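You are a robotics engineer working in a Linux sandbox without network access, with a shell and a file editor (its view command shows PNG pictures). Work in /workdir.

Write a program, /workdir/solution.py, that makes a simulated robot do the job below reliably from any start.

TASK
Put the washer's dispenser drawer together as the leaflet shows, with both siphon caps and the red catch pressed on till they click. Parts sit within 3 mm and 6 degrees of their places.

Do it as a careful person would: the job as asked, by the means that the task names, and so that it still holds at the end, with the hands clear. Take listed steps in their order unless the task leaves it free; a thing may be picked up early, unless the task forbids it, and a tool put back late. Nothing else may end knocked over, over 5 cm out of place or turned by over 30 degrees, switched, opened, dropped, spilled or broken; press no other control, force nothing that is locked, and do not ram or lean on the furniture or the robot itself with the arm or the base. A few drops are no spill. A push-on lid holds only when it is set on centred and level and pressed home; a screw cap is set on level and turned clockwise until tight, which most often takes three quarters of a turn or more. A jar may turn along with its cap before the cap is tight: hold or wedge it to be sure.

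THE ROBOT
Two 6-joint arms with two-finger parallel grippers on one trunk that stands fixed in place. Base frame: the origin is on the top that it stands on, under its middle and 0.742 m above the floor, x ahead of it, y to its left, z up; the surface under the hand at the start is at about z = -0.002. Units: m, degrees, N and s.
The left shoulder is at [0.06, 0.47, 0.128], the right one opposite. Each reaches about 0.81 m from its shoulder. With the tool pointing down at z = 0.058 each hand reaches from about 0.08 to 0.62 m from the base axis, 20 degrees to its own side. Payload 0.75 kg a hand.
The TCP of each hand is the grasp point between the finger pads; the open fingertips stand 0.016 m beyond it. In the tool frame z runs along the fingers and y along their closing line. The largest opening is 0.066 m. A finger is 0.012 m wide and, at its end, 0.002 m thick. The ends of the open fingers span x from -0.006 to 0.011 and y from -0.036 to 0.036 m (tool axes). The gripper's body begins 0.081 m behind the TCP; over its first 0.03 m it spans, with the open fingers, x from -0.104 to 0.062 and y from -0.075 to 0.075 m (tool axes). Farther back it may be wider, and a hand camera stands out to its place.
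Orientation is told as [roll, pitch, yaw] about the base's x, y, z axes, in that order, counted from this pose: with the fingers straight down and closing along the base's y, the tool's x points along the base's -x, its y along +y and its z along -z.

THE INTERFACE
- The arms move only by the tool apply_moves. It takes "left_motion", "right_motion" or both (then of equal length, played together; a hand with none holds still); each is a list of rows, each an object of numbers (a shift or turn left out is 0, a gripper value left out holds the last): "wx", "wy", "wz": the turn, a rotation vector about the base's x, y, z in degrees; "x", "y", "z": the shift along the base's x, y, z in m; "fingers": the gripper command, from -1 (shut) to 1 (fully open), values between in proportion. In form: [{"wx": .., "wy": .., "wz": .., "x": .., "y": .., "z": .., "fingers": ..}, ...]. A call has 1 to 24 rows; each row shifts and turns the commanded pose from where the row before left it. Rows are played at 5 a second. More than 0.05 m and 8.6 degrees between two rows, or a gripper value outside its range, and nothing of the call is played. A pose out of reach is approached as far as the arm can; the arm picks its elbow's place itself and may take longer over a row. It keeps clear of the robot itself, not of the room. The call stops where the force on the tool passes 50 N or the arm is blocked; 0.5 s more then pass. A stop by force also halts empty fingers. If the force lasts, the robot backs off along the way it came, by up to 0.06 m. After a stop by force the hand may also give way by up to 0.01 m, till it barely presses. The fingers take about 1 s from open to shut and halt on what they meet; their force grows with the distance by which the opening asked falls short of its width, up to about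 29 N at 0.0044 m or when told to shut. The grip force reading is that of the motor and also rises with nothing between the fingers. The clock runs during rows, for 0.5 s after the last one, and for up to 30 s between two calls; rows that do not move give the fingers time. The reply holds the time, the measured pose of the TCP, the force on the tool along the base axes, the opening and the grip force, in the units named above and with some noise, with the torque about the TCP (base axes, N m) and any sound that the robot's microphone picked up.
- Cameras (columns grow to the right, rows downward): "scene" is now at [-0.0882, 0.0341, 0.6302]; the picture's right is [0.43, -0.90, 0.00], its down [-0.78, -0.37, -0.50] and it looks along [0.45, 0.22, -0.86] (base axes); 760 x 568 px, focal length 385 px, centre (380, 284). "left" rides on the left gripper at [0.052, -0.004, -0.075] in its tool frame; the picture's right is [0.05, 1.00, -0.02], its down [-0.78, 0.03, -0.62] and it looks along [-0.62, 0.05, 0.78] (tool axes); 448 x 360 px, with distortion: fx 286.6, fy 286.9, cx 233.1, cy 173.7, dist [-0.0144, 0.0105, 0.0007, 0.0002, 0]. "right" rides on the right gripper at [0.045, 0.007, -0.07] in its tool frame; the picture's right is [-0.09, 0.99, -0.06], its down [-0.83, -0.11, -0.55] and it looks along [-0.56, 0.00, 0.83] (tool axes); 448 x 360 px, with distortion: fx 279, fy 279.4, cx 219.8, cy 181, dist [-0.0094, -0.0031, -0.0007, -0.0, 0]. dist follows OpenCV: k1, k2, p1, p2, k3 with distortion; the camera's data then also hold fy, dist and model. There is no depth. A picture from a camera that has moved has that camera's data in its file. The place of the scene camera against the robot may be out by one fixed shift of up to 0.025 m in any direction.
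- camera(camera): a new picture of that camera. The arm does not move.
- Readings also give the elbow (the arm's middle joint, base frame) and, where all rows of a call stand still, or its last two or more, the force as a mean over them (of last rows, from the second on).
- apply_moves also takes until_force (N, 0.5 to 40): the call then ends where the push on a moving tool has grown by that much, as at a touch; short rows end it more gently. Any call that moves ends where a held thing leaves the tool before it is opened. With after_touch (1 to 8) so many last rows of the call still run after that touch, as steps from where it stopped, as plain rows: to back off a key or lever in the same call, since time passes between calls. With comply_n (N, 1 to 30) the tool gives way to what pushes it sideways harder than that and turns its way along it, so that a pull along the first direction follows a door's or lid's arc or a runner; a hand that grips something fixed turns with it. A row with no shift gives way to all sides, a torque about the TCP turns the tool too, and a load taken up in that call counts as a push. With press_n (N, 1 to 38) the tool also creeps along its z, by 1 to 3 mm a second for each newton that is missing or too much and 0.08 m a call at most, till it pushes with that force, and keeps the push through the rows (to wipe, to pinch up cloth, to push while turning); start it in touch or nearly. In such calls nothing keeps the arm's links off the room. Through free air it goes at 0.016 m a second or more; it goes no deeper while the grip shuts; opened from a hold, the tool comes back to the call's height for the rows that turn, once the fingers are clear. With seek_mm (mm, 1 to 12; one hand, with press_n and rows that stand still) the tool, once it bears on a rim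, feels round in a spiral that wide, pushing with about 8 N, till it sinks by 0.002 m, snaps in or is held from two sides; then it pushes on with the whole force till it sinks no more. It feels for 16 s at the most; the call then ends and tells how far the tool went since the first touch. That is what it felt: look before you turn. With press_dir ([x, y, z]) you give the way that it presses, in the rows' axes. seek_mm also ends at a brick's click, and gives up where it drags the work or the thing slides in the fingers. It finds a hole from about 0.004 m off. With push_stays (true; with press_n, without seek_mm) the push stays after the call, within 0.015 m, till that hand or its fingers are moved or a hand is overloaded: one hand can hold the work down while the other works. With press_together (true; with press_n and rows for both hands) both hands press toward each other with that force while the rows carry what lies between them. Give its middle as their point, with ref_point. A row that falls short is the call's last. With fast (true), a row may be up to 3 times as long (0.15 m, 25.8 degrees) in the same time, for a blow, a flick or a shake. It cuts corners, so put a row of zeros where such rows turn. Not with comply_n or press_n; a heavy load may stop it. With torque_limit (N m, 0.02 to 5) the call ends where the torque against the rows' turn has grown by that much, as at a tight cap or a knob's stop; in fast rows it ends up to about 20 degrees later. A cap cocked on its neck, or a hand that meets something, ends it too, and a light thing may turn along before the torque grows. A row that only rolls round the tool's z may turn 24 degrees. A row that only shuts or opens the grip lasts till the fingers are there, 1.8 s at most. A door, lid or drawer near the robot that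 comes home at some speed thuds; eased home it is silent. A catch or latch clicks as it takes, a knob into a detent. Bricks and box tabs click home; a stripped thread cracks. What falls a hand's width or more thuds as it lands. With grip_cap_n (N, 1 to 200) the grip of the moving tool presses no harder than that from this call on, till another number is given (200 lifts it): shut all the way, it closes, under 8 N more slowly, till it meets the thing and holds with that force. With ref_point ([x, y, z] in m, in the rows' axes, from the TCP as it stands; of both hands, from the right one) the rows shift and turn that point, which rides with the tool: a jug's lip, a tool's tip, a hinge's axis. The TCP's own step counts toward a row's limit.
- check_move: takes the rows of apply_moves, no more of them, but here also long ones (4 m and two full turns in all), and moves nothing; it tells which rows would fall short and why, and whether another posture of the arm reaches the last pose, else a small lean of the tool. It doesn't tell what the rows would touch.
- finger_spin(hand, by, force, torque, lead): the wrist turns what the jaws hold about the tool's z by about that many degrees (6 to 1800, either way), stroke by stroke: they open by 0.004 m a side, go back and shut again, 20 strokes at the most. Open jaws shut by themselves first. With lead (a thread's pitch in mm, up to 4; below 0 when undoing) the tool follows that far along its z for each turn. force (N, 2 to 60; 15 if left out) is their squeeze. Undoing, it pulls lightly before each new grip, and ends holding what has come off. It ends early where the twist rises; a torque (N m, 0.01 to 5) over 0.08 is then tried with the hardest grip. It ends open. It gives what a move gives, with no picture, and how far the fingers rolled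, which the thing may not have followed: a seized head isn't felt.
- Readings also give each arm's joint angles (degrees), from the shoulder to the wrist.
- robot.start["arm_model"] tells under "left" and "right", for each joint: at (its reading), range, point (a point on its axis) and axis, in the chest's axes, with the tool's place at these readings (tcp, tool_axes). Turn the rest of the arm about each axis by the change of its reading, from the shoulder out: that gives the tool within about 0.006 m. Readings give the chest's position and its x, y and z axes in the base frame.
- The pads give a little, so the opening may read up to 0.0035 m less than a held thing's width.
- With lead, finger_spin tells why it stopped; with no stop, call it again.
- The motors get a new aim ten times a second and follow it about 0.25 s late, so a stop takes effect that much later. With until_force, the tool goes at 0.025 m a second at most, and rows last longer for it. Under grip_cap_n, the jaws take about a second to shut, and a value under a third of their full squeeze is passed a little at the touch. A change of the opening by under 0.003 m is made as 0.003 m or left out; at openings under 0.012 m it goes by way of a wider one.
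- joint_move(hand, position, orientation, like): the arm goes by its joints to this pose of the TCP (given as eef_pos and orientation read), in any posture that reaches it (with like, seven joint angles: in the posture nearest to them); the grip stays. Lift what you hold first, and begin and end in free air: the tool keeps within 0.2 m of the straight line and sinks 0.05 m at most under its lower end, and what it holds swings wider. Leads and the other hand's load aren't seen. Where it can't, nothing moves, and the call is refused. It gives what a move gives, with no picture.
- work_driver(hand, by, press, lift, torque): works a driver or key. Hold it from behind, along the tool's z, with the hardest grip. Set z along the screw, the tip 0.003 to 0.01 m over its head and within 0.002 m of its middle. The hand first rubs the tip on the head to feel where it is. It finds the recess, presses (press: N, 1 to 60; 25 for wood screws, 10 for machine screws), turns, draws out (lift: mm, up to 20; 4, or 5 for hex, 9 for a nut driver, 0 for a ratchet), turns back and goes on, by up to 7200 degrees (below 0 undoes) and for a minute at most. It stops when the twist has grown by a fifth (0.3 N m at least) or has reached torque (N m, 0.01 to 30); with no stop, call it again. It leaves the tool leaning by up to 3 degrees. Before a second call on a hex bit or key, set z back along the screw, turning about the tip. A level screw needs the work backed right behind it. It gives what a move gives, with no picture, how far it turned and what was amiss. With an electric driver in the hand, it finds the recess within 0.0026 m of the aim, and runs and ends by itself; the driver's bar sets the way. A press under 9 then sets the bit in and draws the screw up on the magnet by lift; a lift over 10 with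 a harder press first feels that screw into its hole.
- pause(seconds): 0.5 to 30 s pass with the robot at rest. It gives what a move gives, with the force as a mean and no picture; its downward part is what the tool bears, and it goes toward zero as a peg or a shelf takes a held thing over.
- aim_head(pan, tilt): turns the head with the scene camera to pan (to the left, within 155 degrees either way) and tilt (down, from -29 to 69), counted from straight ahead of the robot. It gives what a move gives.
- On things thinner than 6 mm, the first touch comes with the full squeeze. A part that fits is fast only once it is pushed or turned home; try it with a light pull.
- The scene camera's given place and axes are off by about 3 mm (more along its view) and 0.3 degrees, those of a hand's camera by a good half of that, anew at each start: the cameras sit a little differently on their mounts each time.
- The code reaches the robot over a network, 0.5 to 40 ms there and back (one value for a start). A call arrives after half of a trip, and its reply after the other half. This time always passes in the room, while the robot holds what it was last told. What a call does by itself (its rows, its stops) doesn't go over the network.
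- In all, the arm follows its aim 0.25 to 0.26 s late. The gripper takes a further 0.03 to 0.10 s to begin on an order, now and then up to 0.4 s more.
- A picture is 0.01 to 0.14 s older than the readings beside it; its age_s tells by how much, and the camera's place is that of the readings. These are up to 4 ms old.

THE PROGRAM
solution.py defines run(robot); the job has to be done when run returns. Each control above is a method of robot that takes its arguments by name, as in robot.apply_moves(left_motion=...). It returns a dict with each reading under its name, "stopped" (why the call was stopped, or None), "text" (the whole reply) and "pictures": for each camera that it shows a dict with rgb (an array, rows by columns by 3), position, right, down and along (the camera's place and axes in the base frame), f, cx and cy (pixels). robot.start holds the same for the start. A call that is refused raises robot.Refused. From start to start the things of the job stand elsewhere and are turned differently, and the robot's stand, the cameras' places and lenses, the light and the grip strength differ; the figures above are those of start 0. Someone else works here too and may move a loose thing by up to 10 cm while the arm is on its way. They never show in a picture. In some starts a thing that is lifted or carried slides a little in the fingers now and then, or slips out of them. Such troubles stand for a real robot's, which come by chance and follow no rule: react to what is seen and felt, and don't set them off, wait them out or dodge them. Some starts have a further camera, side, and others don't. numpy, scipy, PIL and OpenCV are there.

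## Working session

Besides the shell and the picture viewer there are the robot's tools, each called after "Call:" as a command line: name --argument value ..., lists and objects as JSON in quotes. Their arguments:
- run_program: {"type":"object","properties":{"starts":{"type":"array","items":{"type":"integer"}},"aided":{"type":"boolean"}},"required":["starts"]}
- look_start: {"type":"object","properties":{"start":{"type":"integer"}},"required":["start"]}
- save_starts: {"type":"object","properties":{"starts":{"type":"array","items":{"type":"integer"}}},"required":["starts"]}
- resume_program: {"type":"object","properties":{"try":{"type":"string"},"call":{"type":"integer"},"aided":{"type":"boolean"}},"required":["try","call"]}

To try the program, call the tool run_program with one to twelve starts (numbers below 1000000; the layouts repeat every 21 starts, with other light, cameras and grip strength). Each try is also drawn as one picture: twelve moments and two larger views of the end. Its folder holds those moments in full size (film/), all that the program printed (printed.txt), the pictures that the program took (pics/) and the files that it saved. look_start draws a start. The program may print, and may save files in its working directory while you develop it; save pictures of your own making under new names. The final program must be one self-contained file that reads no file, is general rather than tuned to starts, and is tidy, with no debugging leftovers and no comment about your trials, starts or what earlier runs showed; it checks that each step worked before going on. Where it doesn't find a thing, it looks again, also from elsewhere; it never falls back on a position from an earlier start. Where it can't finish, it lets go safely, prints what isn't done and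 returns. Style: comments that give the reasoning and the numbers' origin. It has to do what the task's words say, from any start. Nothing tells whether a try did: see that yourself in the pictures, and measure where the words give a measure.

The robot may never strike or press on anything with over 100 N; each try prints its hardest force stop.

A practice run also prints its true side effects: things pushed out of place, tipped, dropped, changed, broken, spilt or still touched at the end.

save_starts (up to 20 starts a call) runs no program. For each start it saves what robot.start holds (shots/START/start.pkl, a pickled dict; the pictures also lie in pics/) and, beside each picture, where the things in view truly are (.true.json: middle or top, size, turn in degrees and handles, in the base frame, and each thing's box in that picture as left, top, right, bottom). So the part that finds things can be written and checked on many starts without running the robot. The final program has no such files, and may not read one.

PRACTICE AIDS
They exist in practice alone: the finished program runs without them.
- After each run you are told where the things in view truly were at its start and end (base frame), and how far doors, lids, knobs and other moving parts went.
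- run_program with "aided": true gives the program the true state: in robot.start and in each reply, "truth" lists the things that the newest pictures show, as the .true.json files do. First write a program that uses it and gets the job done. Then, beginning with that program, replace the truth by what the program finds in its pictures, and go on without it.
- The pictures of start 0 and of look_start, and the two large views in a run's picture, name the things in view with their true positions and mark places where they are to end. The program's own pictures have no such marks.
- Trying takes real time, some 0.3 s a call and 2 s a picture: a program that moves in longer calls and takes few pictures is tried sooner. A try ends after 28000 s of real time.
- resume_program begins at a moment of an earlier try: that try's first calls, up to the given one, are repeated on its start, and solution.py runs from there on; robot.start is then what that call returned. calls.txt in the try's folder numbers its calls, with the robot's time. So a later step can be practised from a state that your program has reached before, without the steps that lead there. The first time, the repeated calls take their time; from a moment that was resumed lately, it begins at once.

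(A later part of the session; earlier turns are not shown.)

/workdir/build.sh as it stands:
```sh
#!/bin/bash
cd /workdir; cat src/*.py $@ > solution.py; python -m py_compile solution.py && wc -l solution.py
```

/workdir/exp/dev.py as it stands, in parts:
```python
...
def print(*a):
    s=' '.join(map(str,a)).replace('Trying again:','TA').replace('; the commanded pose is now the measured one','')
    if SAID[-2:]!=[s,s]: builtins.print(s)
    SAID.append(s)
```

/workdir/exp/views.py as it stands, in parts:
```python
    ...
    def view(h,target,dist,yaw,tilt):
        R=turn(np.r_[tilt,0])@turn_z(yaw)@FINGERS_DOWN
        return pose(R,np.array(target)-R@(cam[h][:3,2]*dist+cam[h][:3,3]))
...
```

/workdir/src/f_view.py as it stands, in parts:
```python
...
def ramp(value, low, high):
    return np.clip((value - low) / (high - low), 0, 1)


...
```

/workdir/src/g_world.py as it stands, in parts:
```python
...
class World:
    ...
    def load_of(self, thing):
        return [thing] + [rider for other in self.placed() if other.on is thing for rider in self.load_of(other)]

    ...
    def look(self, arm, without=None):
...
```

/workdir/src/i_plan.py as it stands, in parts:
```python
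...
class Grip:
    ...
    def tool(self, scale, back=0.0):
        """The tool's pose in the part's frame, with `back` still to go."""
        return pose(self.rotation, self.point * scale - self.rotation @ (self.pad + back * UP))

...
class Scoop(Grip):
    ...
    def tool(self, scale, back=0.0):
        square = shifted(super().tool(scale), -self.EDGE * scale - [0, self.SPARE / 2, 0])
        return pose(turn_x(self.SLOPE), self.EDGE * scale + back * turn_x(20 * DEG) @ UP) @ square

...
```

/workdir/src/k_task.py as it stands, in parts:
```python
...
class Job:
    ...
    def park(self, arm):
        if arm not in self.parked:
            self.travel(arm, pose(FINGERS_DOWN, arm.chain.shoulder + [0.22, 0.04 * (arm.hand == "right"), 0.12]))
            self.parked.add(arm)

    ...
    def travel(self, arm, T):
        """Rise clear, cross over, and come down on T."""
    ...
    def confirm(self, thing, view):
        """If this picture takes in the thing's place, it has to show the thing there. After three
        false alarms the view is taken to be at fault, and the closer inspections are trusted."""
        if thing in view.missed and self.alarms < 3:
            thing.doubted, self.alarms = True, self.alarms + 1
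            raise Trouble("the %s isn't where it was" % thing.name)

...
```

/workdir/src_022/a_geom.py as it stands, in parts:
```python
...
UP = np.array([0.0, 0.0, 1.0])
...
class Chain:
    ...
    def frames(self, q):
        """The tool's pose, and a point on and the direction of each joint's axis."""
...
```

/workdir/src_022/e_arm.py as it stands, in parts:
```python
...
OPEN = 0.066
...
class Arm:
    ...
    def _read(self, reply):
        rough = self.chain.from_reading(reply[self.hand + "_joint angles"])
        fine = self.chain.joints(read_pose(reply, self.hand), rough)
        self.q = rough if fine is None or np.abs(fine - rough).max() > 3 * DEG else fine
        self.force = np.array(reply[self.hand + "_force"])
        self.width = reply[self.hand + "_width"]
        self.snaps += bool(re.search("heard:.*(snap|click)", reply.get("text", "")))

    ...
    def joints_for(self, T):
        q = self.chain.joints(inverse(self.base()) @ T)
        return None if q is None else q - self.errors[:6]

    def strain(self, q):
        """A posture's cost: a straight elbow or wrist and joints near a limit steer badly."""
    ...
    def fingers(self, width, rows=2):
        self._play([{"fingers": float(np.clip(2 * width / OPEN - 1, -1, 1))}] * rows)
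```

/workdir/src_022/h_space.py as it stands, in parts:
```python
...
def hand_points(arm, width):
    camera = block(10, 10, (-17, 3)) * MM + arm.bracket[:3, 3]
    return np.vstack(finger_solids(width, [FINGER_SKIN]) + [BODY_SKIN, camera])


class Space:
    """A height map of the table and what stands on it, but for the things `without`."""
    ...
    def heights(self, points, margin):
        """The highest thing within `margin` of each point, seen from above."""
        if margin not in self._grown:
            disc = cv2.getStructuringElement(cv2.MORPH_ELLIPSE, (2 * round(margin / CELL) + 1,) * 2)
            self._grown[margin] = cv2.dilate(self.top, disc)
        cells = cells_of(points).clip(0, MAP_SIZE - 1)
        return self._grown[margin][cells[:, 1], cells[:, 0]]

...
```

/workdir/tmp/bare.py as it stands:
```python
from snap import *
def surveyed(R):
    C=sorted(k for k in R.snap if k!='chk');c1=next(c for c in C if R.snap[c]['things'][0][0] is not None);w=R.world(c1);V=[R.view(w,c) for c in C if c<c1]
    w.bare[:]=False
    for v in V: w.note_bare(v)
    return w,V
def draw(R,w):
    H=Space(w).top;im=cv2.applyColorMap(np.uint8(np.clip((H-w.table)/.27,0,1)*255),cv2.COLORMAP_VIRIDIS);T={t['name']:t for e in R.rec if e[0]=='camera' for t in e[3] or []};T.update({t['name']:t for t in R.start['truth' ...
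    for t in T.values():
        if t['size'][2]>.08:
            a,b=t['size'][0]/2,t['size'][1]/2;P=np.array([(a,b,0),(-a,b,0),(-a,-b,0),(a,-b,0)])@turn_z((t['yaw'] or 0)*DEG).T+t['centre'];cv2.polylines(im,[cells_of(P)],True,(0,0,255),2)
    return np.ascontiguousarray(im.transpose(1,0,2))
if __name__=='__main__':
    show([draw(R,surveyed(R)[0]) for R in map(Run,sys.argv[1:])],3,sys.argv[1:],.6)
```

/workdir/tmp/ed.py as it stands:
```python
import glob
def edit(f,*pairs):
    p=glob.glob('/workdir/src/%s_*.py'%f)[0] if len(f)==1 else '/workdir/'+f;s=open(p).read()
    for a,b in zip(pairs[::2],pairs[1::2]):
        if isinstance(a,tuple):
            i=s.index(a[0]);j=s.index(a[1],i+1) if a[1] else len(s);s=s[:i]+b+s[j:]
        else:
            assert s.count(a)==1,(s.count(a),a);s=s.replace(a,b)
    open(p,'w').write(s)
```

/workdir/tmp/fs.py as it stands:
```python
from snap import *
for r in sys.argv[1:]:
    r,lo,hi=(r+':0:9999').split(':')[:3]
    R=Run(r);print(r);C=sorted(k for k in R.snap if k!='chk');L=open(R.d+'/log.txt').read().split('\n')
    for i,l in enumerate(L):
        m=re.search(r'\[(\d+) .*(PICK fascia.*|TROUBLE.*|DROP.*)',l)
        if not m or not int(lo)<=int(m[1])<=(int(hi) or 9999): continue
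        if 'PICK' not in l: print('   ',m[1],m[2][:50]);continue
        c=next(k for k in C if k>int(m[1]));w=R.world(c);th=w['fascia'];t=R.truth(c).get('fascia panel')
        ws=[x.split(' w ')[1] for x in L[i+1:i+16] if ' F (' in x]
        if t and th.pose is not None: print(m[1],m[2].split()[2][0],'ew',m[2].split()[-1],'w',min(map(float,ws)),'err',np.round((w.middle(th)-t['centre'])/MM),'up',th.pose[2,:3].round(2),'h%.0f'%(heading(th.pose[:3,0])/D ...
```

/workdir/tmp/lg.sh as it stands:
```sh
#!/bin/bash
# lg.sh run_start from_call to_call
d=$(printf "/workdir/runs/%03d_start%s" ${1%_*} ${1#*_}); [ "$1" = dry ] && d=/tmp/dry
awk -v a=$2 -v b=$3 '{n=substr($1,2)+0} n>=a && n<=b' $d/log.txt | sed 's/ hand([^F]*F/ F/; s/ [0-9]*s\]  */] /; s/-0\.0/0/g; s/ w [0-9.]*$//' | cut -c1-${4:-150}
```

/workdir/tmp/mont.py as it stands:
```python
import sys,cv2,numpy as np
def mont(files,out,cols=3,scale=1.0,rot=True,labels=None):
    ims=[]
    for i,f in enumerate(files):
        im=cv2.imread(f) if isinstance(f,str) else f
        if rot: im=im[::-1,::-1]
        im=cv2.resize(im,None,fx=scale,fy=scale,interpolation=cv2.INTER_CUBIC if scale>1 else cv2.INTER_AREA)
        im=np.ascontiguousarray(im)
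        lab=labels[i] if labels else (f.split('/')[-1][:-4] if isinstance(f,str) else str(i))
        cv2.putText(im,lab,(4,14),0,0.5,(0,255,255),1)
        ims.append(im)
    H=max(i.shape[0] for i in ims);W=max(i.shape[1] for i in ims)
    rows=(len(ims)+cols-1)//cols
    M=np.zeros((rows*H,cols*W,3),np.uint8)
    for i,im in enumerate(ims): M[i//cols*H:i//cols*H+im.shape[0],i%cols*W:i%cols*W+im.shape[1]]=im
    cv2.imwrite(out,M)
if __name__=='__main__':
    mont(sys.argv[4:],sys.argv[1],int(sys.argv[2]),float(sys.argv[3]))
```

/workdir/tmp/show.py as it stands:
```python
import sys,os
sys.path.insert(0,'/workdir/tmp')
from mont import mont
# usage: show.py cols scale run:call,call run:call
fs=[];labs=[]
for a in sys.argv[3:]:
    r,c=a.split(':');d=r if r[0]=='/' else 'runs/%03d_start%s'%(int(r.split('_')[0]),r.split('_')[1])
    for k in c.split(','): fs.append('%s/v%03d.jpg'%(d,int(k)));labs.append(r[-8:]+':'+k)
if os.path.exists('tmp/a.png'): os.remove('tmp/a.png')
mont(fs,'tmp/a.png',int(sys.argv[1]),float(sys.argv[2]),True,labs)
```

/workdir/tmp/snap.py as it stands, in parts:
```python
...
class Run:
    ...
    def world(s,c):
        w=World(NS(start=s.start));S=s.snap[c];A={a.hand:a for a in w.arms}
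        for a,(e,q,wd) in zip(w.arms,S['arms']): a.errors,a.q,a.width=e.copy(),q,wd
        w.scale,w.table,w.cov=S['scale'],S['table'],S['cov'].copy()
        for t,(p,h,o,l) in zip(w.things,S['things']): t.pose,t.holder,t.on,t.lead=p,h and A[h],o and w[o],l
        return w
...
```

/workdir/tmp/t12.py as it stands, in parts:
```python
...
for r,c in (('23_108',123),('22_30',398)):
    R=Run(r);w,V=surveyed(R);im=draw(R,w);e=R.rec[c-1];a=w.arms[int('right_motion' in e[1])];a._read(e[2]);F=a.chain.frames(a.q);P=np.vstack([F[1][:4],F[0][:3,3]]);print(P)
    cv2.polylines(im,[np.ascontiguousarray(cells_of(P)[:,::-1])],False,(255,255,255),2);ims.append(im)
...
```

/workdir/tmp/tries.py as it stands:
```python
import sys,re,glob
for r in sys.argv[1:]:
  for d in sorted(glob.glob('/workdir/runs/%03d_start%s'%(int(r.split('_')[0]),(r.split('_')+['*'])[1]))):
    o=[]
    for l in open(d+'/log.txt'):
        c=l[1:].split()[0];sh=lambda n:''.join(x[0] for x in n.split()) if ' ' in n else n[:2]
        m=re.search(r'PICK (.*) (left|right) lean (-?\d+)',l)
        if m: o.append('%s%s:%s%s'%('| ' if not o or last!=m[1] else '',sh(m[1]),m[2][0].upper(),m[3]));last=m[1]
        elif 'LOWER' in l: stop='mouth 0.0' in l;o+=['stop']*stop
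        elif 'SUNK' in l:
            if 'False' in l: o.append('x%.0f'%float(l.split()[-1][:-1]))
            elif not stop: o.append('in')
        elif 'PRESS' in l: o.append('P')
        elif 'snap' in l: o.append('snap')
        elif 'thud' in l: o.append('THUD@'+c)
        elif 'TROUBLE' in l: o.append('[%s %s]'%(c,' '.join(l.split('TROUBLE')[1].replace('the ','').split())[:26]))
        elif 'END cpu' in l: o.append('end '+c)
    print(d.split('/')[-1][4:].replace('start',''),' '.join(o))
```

View /workdir/tmp/a.png

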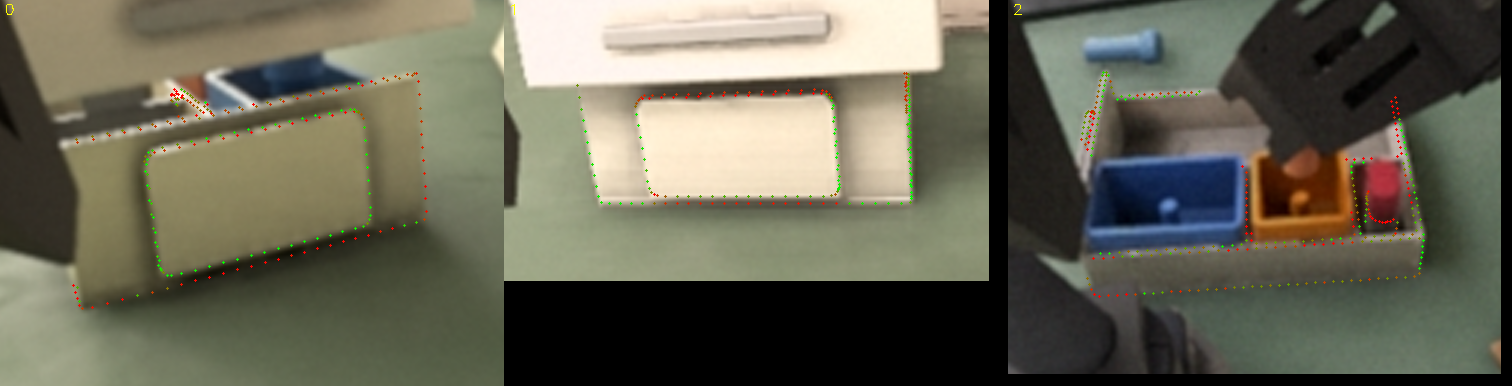

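```bash
cd /workdir/tmp && export OMP_NUM_THREADS=1 OPENBLAS_NUM_THREADS=1; cat > e3.py <<'E'
from ed import edit
edit('j','''            return self.world.look(self.arm)
''','''            return [self.world.look(self.arm)]
''','''        self.world.look(self.arm, without=self.world["fascia"])
        return self.world.look(self.onlooker)
''','''        return [self.world.look(self.arm, without=self.world["fascia"]), self.world.look(self.onlooker)]
''')
edit('k',('    def confirm(','            thing.doubted, self.alarms'),'''    def confirm(self, thing, *views):
        """If these pictures take in the thing's place, one has to show it or what sits on it. After
        three false alarms the views are taken to be at fault, and the closer inspections are trusted."""
        shown = any(other in view.fits for view in views for other in self.world.load_of(thing))
        if not shown and any(thing in view.missed for view in views) and self.alarms < 3:
''','''            self.confirm(drawer, descent.look())
            if np''','''            self.confirm(drawer, *descent.look())
            if np''','''            self.confirm(drawer, descent.look())
''','''            self.confirm(drawer, *descent.look())
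''','''    def park(self, arm):
''','''    def park(self, arm):
        if self.onlooker not in (None, arm):  # it came last and may stand in the way, so it goes first
            self.park(self.onlooker)
''','''            self.parked.add(arm)
''','''            self.parked.add(arm)
        self.onlooker = None
''','''                self.travel(arm, arm.tool(q))
                arm.fingers(OPEN)
''','''                self.onlooker = arm
                self.travel(arm, arm.tool(q))
                arm.fingers(OPEN)
''','''        self.done = []  ''','''        self.onlooker = None    # the arm that has come up beside the other one to watch
        self.done = []  ''')
edit('h','''        return min((points[:, 2] - self.heights(points, margin)).min(), post - self.POST_RADIUS)
''','''        return min((points[:, 2] - self.heights(points, margin)).min(), post - self.POST_RADIUS)

    def crowding(self, arm, q):
        """A cost for a forearm (30 mm in radius) beside something tall. The margin is wide because
        the map gives the leaflet's upright side edges a slope."""
        forearm = np.linspace(*arm.chain.frames(q)[1][2:4], 12)
        return 4 * ramp((self.heights(forearm, 0.1) - forearm[:, 2] + 0.03).max(), -0.02, 0.06)
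''','''            yield arm.strain(q) + 0.6 * rank''','''            yield arm.strain(q) + space.crowding(arm, q) + 0.6 * rank''')
edit('i','''            points = hand_points(arm, opening)
''','''            cost += self.space.crowding(arm, arm.joints_for(poses[-1]))
            points = hand_points(arm, opening)
''')
E
python e3.py; cat > t11.py <<'E'
from bare import *
for d in sorted(glob.glob('/workdir/runs/02[123]_*')):
    r=d.split('/')[-1].replace('_start','_');R=Run(r);w=surveyed(R)[0];S=Space(w);o={0:[0],1:[0]}
    for i,e in enumerate(R.rec):
        if e[0]!='move': continue
        k=int('right_motion' in e[1]);a=w.arms[k];a._read(e[2]);o[k].append(S.crowding(a,a.q))
    print(r,['%.1f/%d'%(max(x),sum(np.array(x)>.5)) for x in o.values()],end='; ')
E
python t11.py; cat plans.py
```

```text
021_11 ['1.2/5', '4.0/10']; 021_12 ['4.0/9', '4.0/1']; 021_16 ['3.8/5', '4.0/4']; 021_17 ['0.0/0', '4.0/19']; 021_7 ['0.0/0', '4.0/78']; 021_8 ['2.0/8', '4.0/4']; 022_0 ['0.0/0', '0.0/0']; 022_14 ['0.0/0', '4.0/3']; 022_18 ['0.0/0', '0.0/0']; 022_19 ['0.0/0', '0.0/0']; 022_20 ['0.0/0', '0.0/0']; 022_22 ['0.0/0', '4.0/11']; 022_30 ['4.0/14', '4.0/4']; 022_34 ['0.0/0', '0.0/0']; 023_105 ['1.3/8', '0.0/0']; 023_106 ['0.0/0', '4.0/11']; 023_107 ['0.0/0', '0.0/0']; 023_108 ['4.0/9', '4.0/2']; 023_109 ['0.0/0', '0.0/0']; 023_110 ['0.0/0', '4.0/1']; 023_111 ['0.0/0', '0.0/0']; 023_112 ['0.0/0', '0.0/0']; 023_113 ['2.0/8', '0.0/0']; 023_114 ['1.4/6', '0.0/0']; 023_20 ['3.6/12', '0.0/0']; 023_22 ['0.0/0', '4.0/11']; from fake import *
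def setup(s):
    r=Fake(s);w=World(r);w.scale=r.s;w.table=r.z;L=layout(s)['dispenser drawer leaflet']
    for a in w.arms: a.errors=r.A[a.hand].errors
    Y=(MAP_XY-L['centre'][:2])@turn_z(L['yaw']*DEG)[:2,:2];w.bare=~((abs(Y[...,0])<.21)&(Y[...,1]>-.09))&(MAP_XY[...,0]<.62)&(MAP_XY[...,1]>-.55)
    for th in w.things: th.pose=r.P[th.name]
    return w
if __name__=='__main__':
  for s in eval(sys.argv[1]):
    w=setup(s);o=[];t=time.time()
    for st in STEPS:
        seat=w[st.ground].pose@pose(None,st.seat*w.scale);pl=Planner(w,st);p=pl.plan(seat);txt=''
        for k in range(3):
            if p is None: txt+='NONE';break
            txt+='%s%d'%(p.arm.hand[0].upper(),round(math.atan2(p.grip.rotation[2,0],-p.grip.rotation[2,2])/DEG))+'t'*(p.grip.width<.01)
            e=lambda T:'%d'%(p.arm.joints_for(T@p.grip.tool(w.scale))[2]/DEG)
            txt+='(%s>%s)'%(e(w[st.name].pose@p.twin),e(p.goal if p.is_stop else seat@p.goal))
            if not p.is_stop: break
            txt+='^' if p.goal[2,2]>.9 else '_';w[st.name].pose=p.goal;pl=Planner(w,st);p=pl.plan(seat)
        w[st.name].pose=seat;o.append(txt)
    print(s,'%.0fs'%(time.time()-t),'|'.join(o),flush=True)
```

```bash
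cd /workdir/tmp && export OMP_NUM_THREADS=1 OPENBLAS_NUM_THREADS=1; python - <<'E'
from ed import edit
edit('h','''        forearm = np.linspace(*arm.chain.frames(q)[1][2:4], 12)
        return 4 * ramp((self.heights(forearm, 0.1) - forearm[:, 2] + 0.03).max(), -0.02, 0.06)''','''        forearm = np.linspace(*arm.chain.frames(q)[1][2:4], 12) - 0.03 * UP
        return 3 * ramp((self.heights(forearm, 0.1).clip(0, LEAFLET_HEIGHT) - forearm[:, 2]).max(), 0, 0.06)''')
edit('g','''0, 0.09)), 0, 0.27)''','''0, 0.09)), 0, LEAFLET_HEIGHT)''','''as tall as the leaflet (0.27 m) may stand. Beside the
        parts it''','''as tall as the leaflet may stand. Beside the parts
        it''','''class Thing:''','''LEAFLET_HEIGHT = 0.27  # it is the tallest thing on the table


class Thing:''')
E
python plans.py "range(21)" > p1.txt & sed 's/^def setup/Space.crowding=lambda *a:0\nPlanner.blind=lambda *a:0\ndef setup/' plans.py > plans0.py; python plans0.py "range(21)" > p0.txt; wait; python - <<'E'
for a,b in zip(open('p0.txt'),open('p1.txt')):
    s,t0,a=a.split();s,t1,b=b.split()
    d=[(i,x,y) for i,(x,y) in enumerate(zip(a.split('|'),b.split('|'))) if x!=y or 'NONE' in y]
    if d: print(s,t0,t1,d)
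E
```

```text
8 4s 5s [(5, 'L40(158>77)', 'L45(156>94)'), (6, 'NONE', 'NONE')]
9 6s 8s [(1, 'L-50(62>104)', 'L-90(104>116)_L40(108>131)'), (4, 'L-90(92>109)_L40(109>88)', 'L-90(92>108)_L40(130>88)')]
10 5s 7s [(1, 'L-90(86>101)_L40(81>107)', 'L-90(86>110)_L40(101>107)')]
11 3s 4s [(5, 'R45(74>77)', 'R-50(76>79)')]
12 5s 7s [(1, 'L90(136>116)_L35(102>105)', 'L90(136>115)_L35(118>105)')]
15 1s 3s [(6, 'NONE', 'NONE')]
20 4s 6s [(4, 'L90(65>109)_L40(86>126)', 'L90(65>105)_L40(128>126)')]
```

```bash
cd /workdir && ./build.sh exp/dev.py
```

```text
2391 solution.py
```

Call:
run_program --starts '[115,116,117,118,119,120,121,122,123,124,125,129]' --aided true

```text
start 115: the program ran to its end; ended at 607 s after 526 calls; force stops 0; side effects: none; picture: runs/024_start115/film.png
truly, at the start (base frame, m): dispenser drawer middle [0.399, 0.005, 0.022], turned 75.0 degrees; softener insert middle [0.169, 0.146, 0.016], turned 106.0 degrees; bleach insert middle [0.333, 0.28, 0.016], turned -144.0 degrees; liquid gate middle [0.266, -0.134, 0.026], turned 46.0 degrees; fascia panel middle [0.121, -0.081, 0.028], turned 77.0 degrees; softener siphon cap middle [0.341, -0.307, 0.003], turned -112.0 degrees; bleach siphon cap middle [0.449, 0.403, 0.003], turned 97.0 degrees; release catch middle [0.223, 0.032, 0.002], turned 40.0 degrees; slotted block middle [0.266, -0.134, 0.003], turned -134.0 degrees; dispenser drawer leaflet middle [0.669, 0.068, 0.118], turned -88.0 degrees; descaler sachets box middle [0.644, 0.495, 0.074], turned -121.0 degrees
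truly, at the end (base frame, m): dispenser drawer middle [0.379, -0.023, 0.022], turned 57.0 degrees; softener insert middle [0.436, -0.016, 0.02], turned 57.0 degrees; bleach insert middle [0.372, 0.024, 0.02], turned 147.0 degrees; liquid gate middle [0.342, -0.035, 0.024], turned 57.0 degrees; fascia panel middle [0.468, -0.079, 0.031], turned 57.0 degrees; softener siphon cap middle [0.436, -0.016, 0.033], turned -122.0 degrees; bleach siphon cap middle [0.372, 0.024, 0.033], turned 58.0 degrees; release catch middle [0.332, 0.05, 0.035], turned 57.0 degrees; slotted block middle [0.266, -0.134, 0.003], turned -134.0 degrees; descaler sachets box middle [0.644, 0.495, 0.074], turned -121.0 degrees
snaps 3 thuds 0
VERDICT ok

start 116: the program ran to its end; ended at 818 s after 672 calls; force stops 0; side effects: none; picture: runs/024_start116/film.png
truly, at the start (base frame, m): dispenser drawer middle [0.246, 0.091, 0.019], turned -176.0 degrees; softener insert middle [0.196, 0.397, 0.014], turned 61.0 degrees; bleach insert middle [0.354, 0.292, 0.014], turned -156.0 degrees; liquid gate middle [0.396, 0.05, 0.023], turned 84.0 degrees; fascia panel middle [0.169, -0.129, 0.025], turned -135.0 degrees; softener siphon cap middle [0.342, -0.228, 0.003], turned -173.0 degrees; bleach siphon cap middle [0.271, 0.527, 0.003], turned -160.0 degrees; release catch middle [0.134, 0.22, 0.001], turned -47.0 degrees; dispenser drawer leaflet middle [0.602, 0.153, 0.118], turned -95.0 degrees; slotted block middle [0.396, 0.05, 0.002], turned -96.0 degrees
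truly, at the end (base frame, m): dispenser drawer middle [0.249, 0.081, 0.019], turned -177.0 degrees; softener insert middle [0.216, 0.117, 0.018], turned 3.0 degrees; bleach insert middle [0.22, 0.05, 0.018], turned 3.0 degrees; liquid gate middle [0.277, 0.06, 0.021], turned 3.0 degrees; fascia panel middle [0.244, 0.174, 0.028], turned -177.0 degrees; softener siphon cap middle [0.216, 0.117, 0.029], turned 153.0 degrees; bleach siphon cap middle [0.22, 0.05, 0.029], turned 2.0 degrees; release catch middle [0.221, 0.009, 0.031], turned 3.0 degrees
TA stopped in row 7 (left hand): the held thing left the tool
TA the grip on the fascia missed
snaps 3 thuds 0
VERDICT ok

start 117: the program ran to its end; ended at 942 s after 804 calls; force stops 0; side effects: none; picture: runs/024_start117/film.png
truly, at the start (base frame, m): dispenser drawer middle [0.386, 0.205, 0.021], turned -95.0 degrees; softener insert middle [0.217, -0.085, 0.016], turned 159.0 degrees; bleach insert middle [0.301, 0.382, 0.016], turned 142.0 degrees; liquid gate middle [0.233, 0.16, 0.025], turned 82.0 degrees; fascia panel middle [0.117, 0.015, 0.028], turned -94.0 degrees; softener siphon cap middle [0.305, -0.062, 0.003], turned -63.0 degrees; bleach siphon cap middle [0.335, 0.074, 0.003], turned 86.0 degrees; release catch middle [0.245, 0.283, 0.002], turned -130.0 degrees; slotted block middle [0.233, 0.16, 0.003], turned -98.0 degrees; dispenser drawer leaflet middle [0.614, 0.121, 0.119], turned -94.0 degrees; descaler sachets box middle [0.583, 0.638, 0.027], turned -87.0 degrees
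truly, at the end (base frame, m): dispenser drawer middle [0.396, 0.195, 0.021], turned -93.0 degrees; softener insert middle [0.351, 0.162, 0.02], turned 87.0 degrees; bleach insert middle [0.427, 0.158, 0.02], turned -93.0 degrees; liquid gate middle [0.422, 0.224, 0.023], turned -93.0 degrees; fascia panel middle [0.293, 0.201, 0.031], turned -93.0 degrees; softener siphon cap middle [0.351, 0.162, 0.033], turned -17.0 degrees; bleach siphon cap middle [0.427, 0.158, 0.033], turned 61.0 degrees; release catch middle [0.473, 0.157, 0.035], turned 87.0 degrees; slotted block middle [0.233, 0.16, 0.003], turned -98.0 degrees; descaler sachets box middle [0.583, 0.638, 0.027], turned -87.0 degrees
TA the fascia lies otherwise than planned
TA the grip on the fascia missed
TA the grip on the fascia missed
snaps 3 thuds 0
VERDICT ok

start 118: the program ran to its end; ended at 732 s after 596 calls; force stops 0; side effects: none; picture: runs/024_start118/film.png
truly, at the start (base frame, m): dispenser drawer middle [0.138, 0.118, 0.022], turned -164.0 degrees; softener insert middle [0.285, -0.009, 0.016], turned 173.0 degrees; bleach insert middle [0.262, 0.411, 0.016], turned -161.0 degrees; liquid gate middle [0.22, 0.314, 0.026], turned -28.0 degrees; fascia panel middle [0.372, -0.027, 0.028], turned 84.0 degrees; softener siphon cap middle [0.27, 0.142, 0.004], turned -70.0 degrees; bleach siphon cap middle [0.198, 0.424, 0.004], turned -88.0 degrees; release catch middle [0.135, -0.022, 0.002], turned 166.0 degrees; descaler sachets box middle [0.429, 0.726, 0.077], turned -91.0 degrees; slotted block middle [0.22, 0.314, 0.003], turned 152.0 degrees; dispenser drawer leaflet middle [0.52, 0.182, 0.118], turned -93.0 degrees
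truly, at the end (base frame, m): dispenser drawer middle [0.139, 0.116, 0.022], turned -164.0 degrees; softener insert middle [0.095, 0.148, 0.021], turned 16.0 degrees; bleach insert middle [0.114, 0.076, 0.021], turned 16.0 degrees; liquid gate middle [0.175, 0.1, 0.024], turned 16.0 degrees; fascia panel middle [0.111, 0.215, 0.032], turned -164.0 degrees; softener siphon cap middle [0.095, 0.148, 0.033], turned -164.0 degrees; bleach siphon cap middle [0.114, 0.076, 0.033], turned -86.0 degrees; release catch middle [0.127, 0.032, 0.035], turned -164.0 degrees; slotted block middle [0.22, 0.314, 0.003], turned 152.0 degrees; descaler sachets box middle [0.429, 0.726, 0.077], turned -91.0 degrees; dispenser drawer leaflet middle [0.52, 0.182, 0.118], turned -93.0 degrees
snaps 3 thuds 0
VERDICT ok

start 119: the program ran to its end; ended at 896 s after 717 calls; force stops 0; side effects: none; picture: runs/024_start119/film.png
truly, at the start (base frame, m): dispenser drawer middle [0.375, 0.205, 0.022], turned -174.0 degrees; softener insert middle [0.262, 0.417, 0.017], turned 101.0 degrees; bleach insert middle [0.083, 0.255, 0.017], turned 67.0 degrees; liquid gate middle [0.299, -0.071, 0.026], turned 122.0 degrees; fascia panel middle [0.204, -0.26, 0.029], turned 104.0 degrees; softener siphon cap middle [0.162, -0.04, 0.004], turned 3.0 degrees; bleach siphon cap middle [0.423, -0.127, 0.004], turned -154.0 degrees; release catch middle [0.301, 0.043, 0.002], turned -10.0 degrees; slotted block middle [0.299, -0.071, 0.003], turned -58.0 degrees; dispenser drawer leaflet middle [0.653, 0.104, 0.119], turned -87.0 degrees; descaler sachets box middle [0.556, 0.578, 0.069], turned -98.0 degrees
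truly, at the end (base frame, m): dispenser drawer middle [0.38, 0.204, 0.022], turned -174.0 degrees; softener insert middle [0.34, 0.242, 0.021], turned -174.0 degrees; bleach insert middle [0.348, 0.168, 0.021], turned -173.0 degrees; liquid gate middle [0.412, 0.183, 0.024], turned -173.0 degrees; fascia panel middle [0.368, 0.308, 0.032], turned -174.0 degrees; softener siphon cap middle [0.34, 0.242, 0.034], turned -173.0 degrees; bleach siphon cap middle [0.348, 0.168, 0.034], turned -174.0 degrees; release catch middle [0.353, 0.122, 0.036], turned -173.0 degrees; descaler sachets box middle [0.556, 0.578, 0.069], turned -98.0 degrees; slotted block middle [0.299, -0.071, 0.003], turned -58.0 degrees
TA stopped in row 4 (left hand): the held thing left the tool
snaps 3 thuds 0
VERDICT ok

start 120: the program ran to its end; ended at 728 s after 619 calls; force stops 0; side effects: none; picture: runs/024_start120/film.png
truly, at the start (base frame, m): dispenser drawer middle [0.4, 0.105, 0.027], turned 104.0 degrees; softener insert middle [0.186, 0.289, 0.022], turned 86.0 degrees; bleach insert middle [0.083, 0.293, 0.022], turned 123.0 degrees; liquid gate middle [0.352, -0.08, 0.031], turned 89.0 degrees; fascia panel middle [0.168, -0.227, 0.034], turned -38.0 degrees; softener siphon cap middle [0.204, 0.039, 0.009], turned -86.0 degrees; bleach siphon cap middle [0.358, 0.244, 0.009], turned 92.0 degrees; release catch middle [0.43, 0.3, 0.007], turned -139.0 degrees; slotted block middle [0.352, -0.08, 0.008], turned -91.0 degrees; dispenser drawer leaflet middle [0.609, 0.154, 0.123], turned -84.0 degrees
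truly, at the end (base frame, m): dispenser drawer middle [0.371, 0.125, 0.027], turned 103.0 degrees; softener insert middle [0.406, 0.168, 0.026], turned 103.0 degrees; bleach insert middle [0.333, 0.152, 0.026], turned 103.0 degrees; liquid gate middle [0.354, 0.091, 0.029], turned 103.0 degrees; fascia panel middle [0.472, 0.147, 0.037], turned 103.0 degrees; softener siphon cap middle [0.406, 0.168, 0.039], turned 177.0 degrees; bleach siphon cap middle [0.333, 0.152, 0.039], turned 172.0 degrees; release catch middle [0.287, 0.142, 0.041], turned 102.0 degrees; descaler sachets box middle [0.512, 0.674, 0.075], turned -117.0 degrees; slotted block middle [0.352, -0.08, 0.008], turned -91.0 degrees
snaps 3 thuds 0
VERDICT ok

start 121: the program ran to its end; ended at 755 s after 630 calls; force stops 0; side effects: none; picture: runs/024_start121/film.png
truly, at the start (base frame, m): dispenser drawer middle [0.181, 0.09, 0.02], turned 175.0 degrees; softener insert middle [0.313, -0.103, 0.015], turned 4.0 degrees; bleach insert middle [0.27, 0.329, 0.015], turned 40.0 degrees; liquid gate middle [0.368, 0.031, 0.024], turned -115.0 degrees; fascia panel middle [0.146, -0.169, 0.026], turned 33.0 degrees; softener siphon cap middle [0.066, 0.313, 0.003], turned -31.0 degrees; bleach siphon cap middle [0.297, 0.239, 0.003], turned -91.0 degrees; release catch middle [0.308, -0.293, 0.001], turned 91.0 degrees; descaler sachets box middle [0.618, 0.658, 0.053], turned -42.0 degrees; dispenser drawer leaflet middle [0.61, 0.101, 0.127], turned -94.0 degrees
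truly, at the end (base frame, m): dispenser drawer middle [0.18, 0.082, 0.02], turned 175.0 degrees; softener insert middle [0.15, 0.125, 0.019], turned 175.0 degrees; bleach insert middle [0.143, 0.054, 0.019], turned 85.0 degrees; liquid gate middle [0.207, 0.056, 0.022], turned 175.0 degrees; fascia panel middle [0.189, 0.181, 0.029], turned 175.0 degrees; softener siphon cap middle [0.15, 0.125, 0.031], turned -154.0 degrees; bleach siphon cap middle [0.143, 0.054, 0.031], turned -19.0 degrees; release catch middle [0.14, 0.01, 0.033], turned -5.0 degrees; descaler sachets box middle [0.618, 0.658, 0.053], turned -42.0 degrees
snaps 3 thuds 0
VERDICT ok

start 122: the program ran to its end; ended at 778 s after 662 calls; force stops 0; side effects: none; picture: runs/024_start122/film.png
truly, at the start (base frame, m): dispenser drawer middle [0.265, 0.147, 0.028], turned 97.0 degrees; softener insert middle [0.339, -0.078, 0.023], turned 140.0 degrees; bleach insert middle [0.282, 0.313, 0.023], turned -133.0 degrees; liquid gate middle [0.04, 0.12, 0.032], turned 17.0 degrees; fascia panel middle [0.126, -0.293, 0.035], turned 120.0 degrees; softener siphon cap middle [0.093, 0.267, 0.009], turned 4.0 degrees; bleach siphon cap middle [0.009, 0.294, 0.009], turned -31.0 degrees; dispenser drawer leaflet middle [0.507, 0.159, 0.136], turned -91.0 degrees; descaler sachets box middle [0.522, 0.572, 0.078], turned -133.0 degrees
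truly, at the end (base frame, m): dispenser drawer middle [0.265, 0.146, 0.028], turned 97.0 degrees; softener insert middle [0.306, 0.187, 0.027], turned -83.0 degrees; bleach insert middle [0.229, 0.177, 0.027], turned -173.0 degrees; liquid gate middle [0.244, 0.112, 0.03], turned -83.0 degrees; fascia panel middle [0.371, 0.159, 0.038], turned 96.0 degrees; softener siphon cap middle [0.306, 0.187, 0.04], turned -172.0 degrees; bleach siphon cap middle [0.229, 0.177, 0.04], turned 172.0 degrees; release catch middle [0.181, 0.172, 0.042], turned 96.0 degrees; descaler sachets box middle [0.522, 0.572, 0.078], turned -133.0 degrees; dispenser drawer leaflet middle [0.507, 0.159, 0.136], turned -91.0 degrees
snaps 3 thuds 0
VERDICT ok

start 123: the program ran to its end; ended at 630 s after 560 calls; force stops 0; side effects: none; picture: runs/024_start123/film.png
truly, at the start (base frame, m): dispenser drawer middle [0.416, 0.211, 0.024], turned -12.0 degrees; softener insert middle [0.203, 0.023, 0.019], turned 156.0 degrees; bleach insert middle [0.361, 0.359, 0.019], turned -52.0 degrees; liquid gate middle [0.466, 0.048, 0.028], turned 57.0 degrees; fascia panel middle [0.115, 0.007, 0.03], turned -62.0 degrees; softener siphon cap middle [0.269, 0.147, 0.007], turned 80.0 degrees; bleach siphon cap middle [0.246, 0.323, 0.007], turned -11.0 degrees; release catch middle [0.425, -0.124, 0.006], turned -144.0 degrees; dispenser drawer leaflet middle [0.658, 0.191, 0.138], turned -91.0 degrees
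truly, at the end (base frame, m): dispenser drawer middle [0.424, 0.206, 0.024], turned -11.0 degrees; softener insert middle [0.448, 0.161, 0.023], turned -11.0 degrees; bleach insert middle [0.461, 0.227, 0.023], turned -101.0 degrees; liquid gate middle [0.401, 0.233, 0.026], turned 169.0 degrees; fascia panel middle [0.405, 0.113, 0.034], turned -11.0 degrees; softener siphon cap middle [0.448, 0.161, 0.034], turned 77.0 degrees; bleach siphon cap middle [0.461, 0.227, 0.034], turned 64.0 degrees; release catch middle [0.469, 0.27, 0.036], turned -11.0 degrees
snaps 3 thuds 0
VERDICT ok

start 124: the program ran to its end; ended at 765 s after 642 calls; force stops 0; side effects: none; picture: runs/024_start124/film.png
truly, at the start (base frame, m): dispenser drawer middle [0.202, -0.062, 0.021], turned 173.0 degrees; softener insert middle [0.198, 0.267, 0.016], turned -45.0 degrees; bleach insert middle [0.139, 0.158, 0.016], turned 139.0 degrees; liquid gate middle [0.369, -0.036, 0.024], turned -98.0 degrees; fascia panel middle [0.485, -0.02, 0.027], turned 70.0 degrees; softener siphon cap middle [0.39, 0.33, 0.004], turned -96.0 degrees; bleach siphon cap middle [0.308, 0.202, 0.004], turned 134.0 degrees; release catch middle [0.206, 0.078, 0.002], turned 174.0 degrees; slotted block middle [0.369, -0.036, 0.003], turned -99.0 degrees; dispenser drawer leaflet middle [0.66, -0.056, 0.13], turned -99.0 degrees
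truly, at the end (base frame, m): dispenser drawer middle [0.209, -0.081, 0.021], turned 175.0 degrees; softener insert middle [0.179, -0.038, 0.02], turned -5.0 degrees; bleach insert middle [0.174, -0.108, 0.02], turned -95.0 degrees; liquid gate middle [0.234, -0.106, 0.023], turned -5.0 degrees; fascia panel middle [0.217, 0.016, 0.03], turned 175.0 degrees; softener siphon cap middle [0.179, -0.038, 0.031], turned 26.0 degrees; bleach siphon cap middle [0.174, -0.108, 0.031], turned 57.0 degrees; release catch middle [0.17, -0.151, 0.033], turned -4.0 degrees
TA the softener insert isn't where it was
snaps 3 thuds 0
VERDICT ok

start 125: the program ran to its end; ended at 749 s after 642 calls; force stops 0; side effects: none; picture: runs/024_start125/film.png
truly, at the start (base frame, m): dispenser drawer middle [0.226, 0.1, 0.022], turned 107.0 degrees; softener insert middle [0.462, 0.161, 0.017], turned 86.0 degrees; bleach insert middle [0.445, 0.285, 0.017], turned 129.0 degrees; liquid gate middle [0.351, -0.054, 0.026], turned 76.0 degrees; fascia panel middle [0.183, -0.11, 0.029], turned 3.0 degrees; softener siphon cap middle [0.332, 0.317, 0.003], turned 175.0 degrees; bleach siphon cap middle [0.421, 0.093, 0.003], turned 12.0 degrees; release catch middle [0.284, 0.235, 0.002], turned -39.0 degrees; slotted block middle [0.351, -0.054, 0.003], turned -104.0 degrees; dispenser drawer leaflet middle [0.638, 0.127, 0.13], turned -87.0 degrees
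truly, at the end (base frame, m): dispenser drawer middle [0.227, 0.098, 0.022], turned 108.0 degrees; softener insert middle [0.258, 0.146, 0.021], turned 108.0 degrees; bleach insert middle [0.185, 0.122, 0.021], turned -162.0 degrees; liquid gate middle [0.212, 0.06, 0.024], turned -72.0 degrees; fascia panel middle [0.329, 0.131, 0.032], turned 108.0 degrees; softener siphon cap middle [0.258, 0.146, 0.034], turned 2.0 degrees; bleach siphon cap middle [0.185, 0.122, 0.034], turned 168.0 degrees; release catch middle [0.138, 0.108, 0.036], turned -71.0 degrees
snaps 3 thuds 0
VERDICT ok

start 129: the program ran to its end; ended at 707 s after 578 calls; force stops 0; side effects: none; picture: runs/024_start129/film.png
truly, at the start (base frame, m): dispenser drawer middle [0.077, 0.145, 0.017], turned -99.0 degrees; softener insert middle [0.322, 0.264, 0.012], turned -91.0 degrees; bleach insert middle [0.183, 0.345, 0.012], turned 169.0 degrees; liquid gate middle [0.203, -0.02, 0.021], turned 95.0 degrees; fascia panel middle [0.231, -0.209, 0.024], turned -87.0 degrees; softener siphon cap middle [0.009, 0.298, 0.0], turned 166.0 degrees; bleach siphon cap middle [0.302, 0.07, 0.0], turned -38.0 degrees; release catch middle [0.437, -0.056, -0.001], turned 42.0 degrees; dispenser drawer leaflet middle [0.504, 0.297, 0.124], turned -100.0 degrees
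truly, at the end (base frame, m): dispenser drawer middle [0.077, 0.144, 0.017], turned -99.0 degrees; softener insert middle [0.032, 0.117, 0.016], turned 81.0 degrees; bleach insert middle [0.101, 0.106, 0.016], turned 171.0 degrees; liquid gate middle [0.104, 0.167, 0.019], turned -99.0 degrees; fascia panel middle [-0.018, 0.159, 0.027], turned -99.0 degrees; softener siphon cap middle [0.032, 0.117, 0.028], turned -9.0 degrees; bleach siphon cap middle [0.101, 0.106, 0.028], turned -52.0 degrees; dispenser drawer leaflet middle [0.504, 0.297, 0.124], turned -100.0 degrees; descaler sachets box middle [0.562, 0.762, 0.076], turned -60.0 degrees
snaps 3 thuds 0
VERDICT ok
```

```bash
cd /workdir/tmp && export OMP_NUM_THREADS=1 OPENBLAS_NUM_THREADS=1; cp -r ../src ../src_024; python fs.py 24_116 24_117 24_119 | cut -c1-140; python tries.py 23 | cut -c1-150; python tries.py 24 | cut -c1-150;  grep -h "TEXT" ../runs/024_*/log.txt | grep -v "heard: snap'\]$\|stops so far\|left the tool" | cut -c1-140
```

```text
24_116
390 l ew 12.9 w 12.2 err [6. 2. 0.] up [ 0.01 -0.01  1.  ] h-134 lead 3.3 true [0.169, -0.129, 0.025] -135.0 0
    401 TROUBLE stopped in row 7 (left hand): the held thi
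406 r ew 5.1 w 3.0 err [ 6.  1. -0.] up [-0.   1.  -0.1] h-131 lead 2.6 true [0.119, -0.096, 0.004] -132.0 96
430 r ew 12.3 w 11.9 err [ 9.  3. -1.] up [-0.01  0.99 -0.13] h91 lead 2.6 true [0.114, -0.096, 0.004] 90.0 96
464 l ew 12.9 w 0.0 err [8. 1. 1.] up [-0.  0.  1.] h91 lead 3.0 true [0.119, -0.094, 0.025] 91.0 0
    476 TROUBLE the grip on the fascia missed
479 l ew 12.9 w 12.2 err [8. 0. 1.] up [-0.  0.  1.] h91 lead 1.5 true [0.119, -0.094, 0.025] 91.0 0
24_117
492 l ew 14.4 w 13.7 err [-4. -2.  1.] up [0. 0. 1.] h-94 lead 1.6 true [0.117, 0.015, 0.028] -94.0 0
545 l ew 14.4 w 22.6 err [-3. -5.  5.] up [-0.11  0.01  0.99] h-93 lead 3.5 true [0.291, 0.201, 0.031] -93.0 0
    552 TROUBLE the fascia lies otherwise than planned
552 l ew 14.4 w 0.0 err [ 0. 11. 14.] up [-0.02  0.15  0.99] h-93 lead 3.5 true [0.291, 0.201, 0.031] -93.0 0
    566 TROUBLE the grip on the fascia missed
570 l ew 14.4 w 0.0 err [ 1. -0. 30.] up [-0.03 -0.03  1.  ] h-93 lead 0.0 true [0.291, 0.201, 0.031] -93.0 0
    583 TROUBLE the grip on the fascia missed
587 l ew 14.4 w 0.0 err [-0. -2. 29.] up [-0.   -0.01  1.  ] h-93 lead 0.0 true [0.291, 0.201, 0.031] -93.0 0
    599 TROUBLE the grip on the fascia missed
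602 l ew 14.4 w 13.4 err [-2. -3. 25.] up [-0.01 -0.02  1.  ] h-93 lead 0.0 true [0.291, 0.201, 0.031] -93.0 0
24_119
425 r ew 14.5 w 13.7 err [3. 3. 1.] up [-0. -0.  1.] h104 lead 1.5 true [0.204, -0.26, 0.029] 104.0 0
449 l ew 14.5 w 13.7 err [2. 4. 2.] up [-0.01 -0.01  1.  ] h30 lead 3.1 true [0.125, -0.015, 0.029] 29.0 0
    464 TROUBLE stopped in row 4 (left hand): the held thi
469 l ew 5.8 w 3.1 err [0. 6. 1.] up [ 0.    1.   -0.09] h-178 lead 1.6 true [0.38, 0.358, 0.005] -178.0 96
495 l ew 13.9 w 13.2 err [0. 5. 1.] up [ 0.    0.99 -0.12] h30 lead 2.7 true [0.385, 0.414, 0.005] 30.0 96
525 l ew 14.5 w 13.7 err [0. 4. 2.] up [ 0.01 -0.    1.  ] h30 lead 3.7 true [0.384, 0.413, 0.029] 29.0 0
105 | ga:L-12 in | ca:R-90 stop ca:L35 in P snap | bi:L0 in | si:L0 in | bc:L0 stop bc:L40 in snap | sc:L-45 snap in | fa:R0 stop fa:L0 in end 481
106 | ga:L-24 x29 in | ca:R-90 stop ca:L40 in P snap | bi:L0 in | si:L0 in | bc:L40 in P snap | sc:L90 stop sc:L40 in P snap | fa:R-24 in end 518
107 | ga:L-12 in | ca:L35 in P snap | bi:L0 in | si:L0 [212 stopped in row 7 (left han] si:L12 x32 in | bc:L40 snap in | sc:L40 snap in | fa:L0 in end
108 | ga:L-12 in | ca:R-90 stop ca:L40 in P snap | bi:L0 in | si:L-12 in | bc:L35 [297 drawer isn't where it was] [311 drawer isn't where it was] [325
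109 | ga:L-12 in | ca:L-50 in P snap | bi:L0 in | si:L0 in | bc:L45 in P snap | sc:L40 in snap | fa:L12 [410 drawer isn't where it was] in end 482
110 | ga:L-12 in | ca:R45 in P snap | bi:L0 in | si:L24 in | bc:L-90 stop bc:L40 in P snap | sc:L90 stop sc:L40 in P snap | fa:R0 stop fa:L0 in end 54
111 | ga:L-12 in | ca:R40 in snap | bi:R24 in | si:L0 in | bc:L45 in P snap | sc:L40 in P snap | fa:R34 in end 461
112 | ga:L-34 in | ca:L-90 stop ca:L35 in P snap | bi:L0 in | si:L0 in | bc:L-90 stop bc:L45 in P snap | sc:L40 in P snap | fa:L0 in end 509
113 | ga:L-24 in | ca:R40 stop ca:L0 in P snap | bi:L0 in | si:L-12 in | bc:L40 in P snap | sc:L40 in snap | dr:L0 | fa:R0 stop fa:L34 [497 drawer isn
114 | ga:L-24 in | ca:L-90 stop ca:L40 in P snap | bi:L0 in | si:L0 in | bc:L-90 stop bc:L40 in P snap | sc:L45 in P snap | fa:L-12 in end 514
20 | ga:L-24 in | ca:L90 stop ca:L40 in P snap | bi:L0 in | si:L0 in | bc:L90 stop bc:L40 snap in | sc:L-50 in snap | fa:R0 stop fa:L0 in end 496
22 | ga:L-24 in | ca:R-90 stop ca:L40 in P snap | bi:L0 in | si:L0 in | bc:L40 in P snap | sc:L90 stop sc:L40 in P snap | fa:R-24 in end 517
115 | ga:L-34 in | ca:L-90 stop ca:L40 snap in | bi:L12 in | si:L34 in | bc:L40 snap in | sc:R40 in snap | dr:R0 | fa:R-24 in end 429
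116 | ga:L-12 x26 in | ca:L-50 in P snap | bi:L0 in | si:L12 in | bc:L-50 in snap | sc:L45 in snap | fa:L24 [401 stopped in row 7 (left han] fa:R0 sto
117 | ga:L-12 in | ca:L90 stop ca:L35 in P snap | bi:L0 in | si:L12 in | bc:L90 stop bc:L40 in P snap | sc:R90 stop sc:L40 in P snap | fa:L-12 in fa:L
118 | ga:L-12 in | ca:L90 stop ca:R45 snap in | bi:L0 in | si:L0 in | bc:L63 stop bc:L40 in P snap | sc:L40 in P snap | fa:L12 in end 497
119 | ga:L-24 in | ca:R45 in P snap | bi:L0 in | si:L0 in | bc:R-90 stop bc:L40 in snap | sc:L90 stop sc:L40 snap in | fa:R0 stop fa:L0 [464 stopped i
120 | ga:L-34 in | ca:L35 in P snap | bi:L0 in | si:L0 in | bc:L90 stop bc:L40 in P snap | sc:L35 in snap | dr:L12 | fa:R0 stop fa:L12 in end 517
121 | ga:L-12 in | ca:R-90 stop ca:L35 snap in | bi:L0 in | si:L24 in | bc:L40 in P snap | sc:L0 stop sc:L40 in P snap | fa:R0 stop fa:L-12 in end 522
122 | ga:L-12 in | ca:R75 stop ca:L40 in P snap | bi:L0 in | si:L0 in | bc:L90 stop bc:L40 in P snap | sc:L45 in P snap | fa:R12 stop fa:L12 in end 54
123 | ga:L-12 in | ca:L45 in snap | bi:L0 in | si:L0 in | bc:L90 stop bc:L40 in P snap | sc:L45 in P snap | fa:L0 in end 467
124 | ga:R-12 in | ca:L90 stop ca:L-50 snap in | bi:L24 in | si:L12 [204 softener insert isn't wher] si:L-12 in | bc:L-50 in P snap | sc:L40 in P snap
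125 | ga:L-24 in | ca:L90 stop ca:L40 in P snap | bi:L0 in | si:L0 in | bc:L90 stop bc:L40 in P snap | sc:L-50 in P snap | fa:R0 stop fa:L12 in end 54
129 | ga:L-12 in | ca:R-90 stop ca:L40 in P snap | bi:L12 in | si:L0 in | bc:L35 snap in | sc:L45 snap in | fa:R0 stop fa:L0 in end 470
```

```bash
cd /workdir && tmp/lg.sh 24_117 536 552 130; tmp/lg.sh 24_116 464 476 130 | grep -v "^\[[0-9]*\] ("; ls runs/024_start117/v5[3-7]*.jpg runs/024_start116/v4[67]*.jpg | sed 's/.*\///' | tr '\n' ' '
```

```text
[536] (-1.6 1.8 10.1)(0.1 0.2 0.1) F (0.8 -0.8 2.2)
[537] (-1.0 2.4 6.7)(0.0 0.2 0.2) F (0.5 0.3 2.1)
[538] (-0.9 2.7 4.4)(0.1 0.2 0.2) F (0.4 0.9 1.6)
[539] (-0.6 2.2 1.4)(0.1 -0.1 0) F (-0.5 1.1 0.5)
[540] (-0.4 2.6 1.0)(0.1 -0.1 0.3) F (0.5 -0.9 10.5)
[540] SUNK True (0.7 -0.3 1.0)
[544] look l drawer 0.70/332/7 fascia 0.61/265/16 sI 0.70/247/6 bI 0.96/132/0 block 0.85/402/2 sC 0.72/81/0 
[544] STEP fascia (-0.8 1.4 5.4)(0.4 6.4 0.4)
[545] PICK fascia left lean 0 at (288.3 196.1 36.3) lead 3.5 s 1.033 table -7.0 expect
[546] (14.2 2.8 -57.1)(0 -19.5 0.4) F (0.2 -0.9 -4.1)
[547] (2.2 1.7 -60.0)(0.1 -0.4 -0.1) F (-2.4 4.7 -2.3)
[548] (0.2 0.3 -44.9)(-0.2 0.1 0.2) F (-0.3 0.5 2.8)
[549] (0.1 0.4 -44.3)(-0.1 0.1 0.2) F (-0.3 0.9 0.9)
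[550] look l drawer 0.67/304/1 fascia 0.84/404/14 sI 0.69/242/15 bI 0.83/74/0 block 0.86/281/1 sC 0.69/60/1 bC 0.75/39/0 
[551] (-1.0 0.1 -26.3)(0.2 0 0.2) F (2.5 -5.2 -0.6)
[552] look l drawer 0.57/187/2 fascia 0.85/503/17 sI 0.68/221/7 bI 0.79/67/0 block 0.84/261/1 gate 0.86/85/1 bC 0.77/50/1 
[552] TROUBLE the fascia lies otherwise than planned
[552] STEP fascia (-13.7 8.7 13.9)(8.6 1.0 0.1)
[552] PICK fascia left lean 0 at (291.4 212.1 44.7) lead 3.5 s 1.033 table -7.0 expect
[464] PICK fascia left lean -12 at (127.3 -93.2 26.5) lead 3.0 s 0.926 table -6.6 expect
[467] look l fascia 0.92/334/2 
[469] look l fascia 0.92/356/1 
[476] TROUBLE the grip on the fascia missed
[476] STEP fascia 
[476] INSPECT fascia 0.0
v461.jpg v467.jpg v469.jpg v479.jpg v544.jpg v550.jpg v552.jpg v557.jpg v559.jpg v570.jpg v574.jpg v576.jpg 
```

```bash
cd /workdir && tmp/lg.sh 24_116 470 476 130; grep "^\[47[3-6] " runs/024_start116/log.txt | grep -o " w .*" | tr '\n' ' '; python tmp/show.py 3 0.6 24_117:544,550,552,570 24_116:467,469
```

```text
[470] (-8.0 -0.5 -33.9)(0.3 0.0 0.1) F (1.1 -0.4 1.9)
[471] (-7.6 -0.4 -26.4)(0.3 0.1 0.1) F (0.7 0.2 2.9)
[472] (-5.2 -0.3 -19.5)(0.3 0.3 0) F (0.4 0.3 2.7)
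[473] (-6.6 -0.1 -15.6)(0.3 0.2 0) F (0.3 -0.7 2.1)
[474] (-6.1 0 -14.9)(0.3 0.3 0.4) F (-0.1 -1.3 2.8)
[475] (-5.9 0.3 -13.8)(0.3 0.4 0.4) F (-0.7 4.1 1.4)
[476] (-6.2 -0.5 -55.7)(0.2 0.4 0.1) F (1.6 -12.4 0.2)
[476] TROUBLE the grip on the fascia missed
[476] STEP fascia 
[476] INSPECT fascia 0.0
 w 29.0  w 0.0  w 29.0  w 29.0 
```

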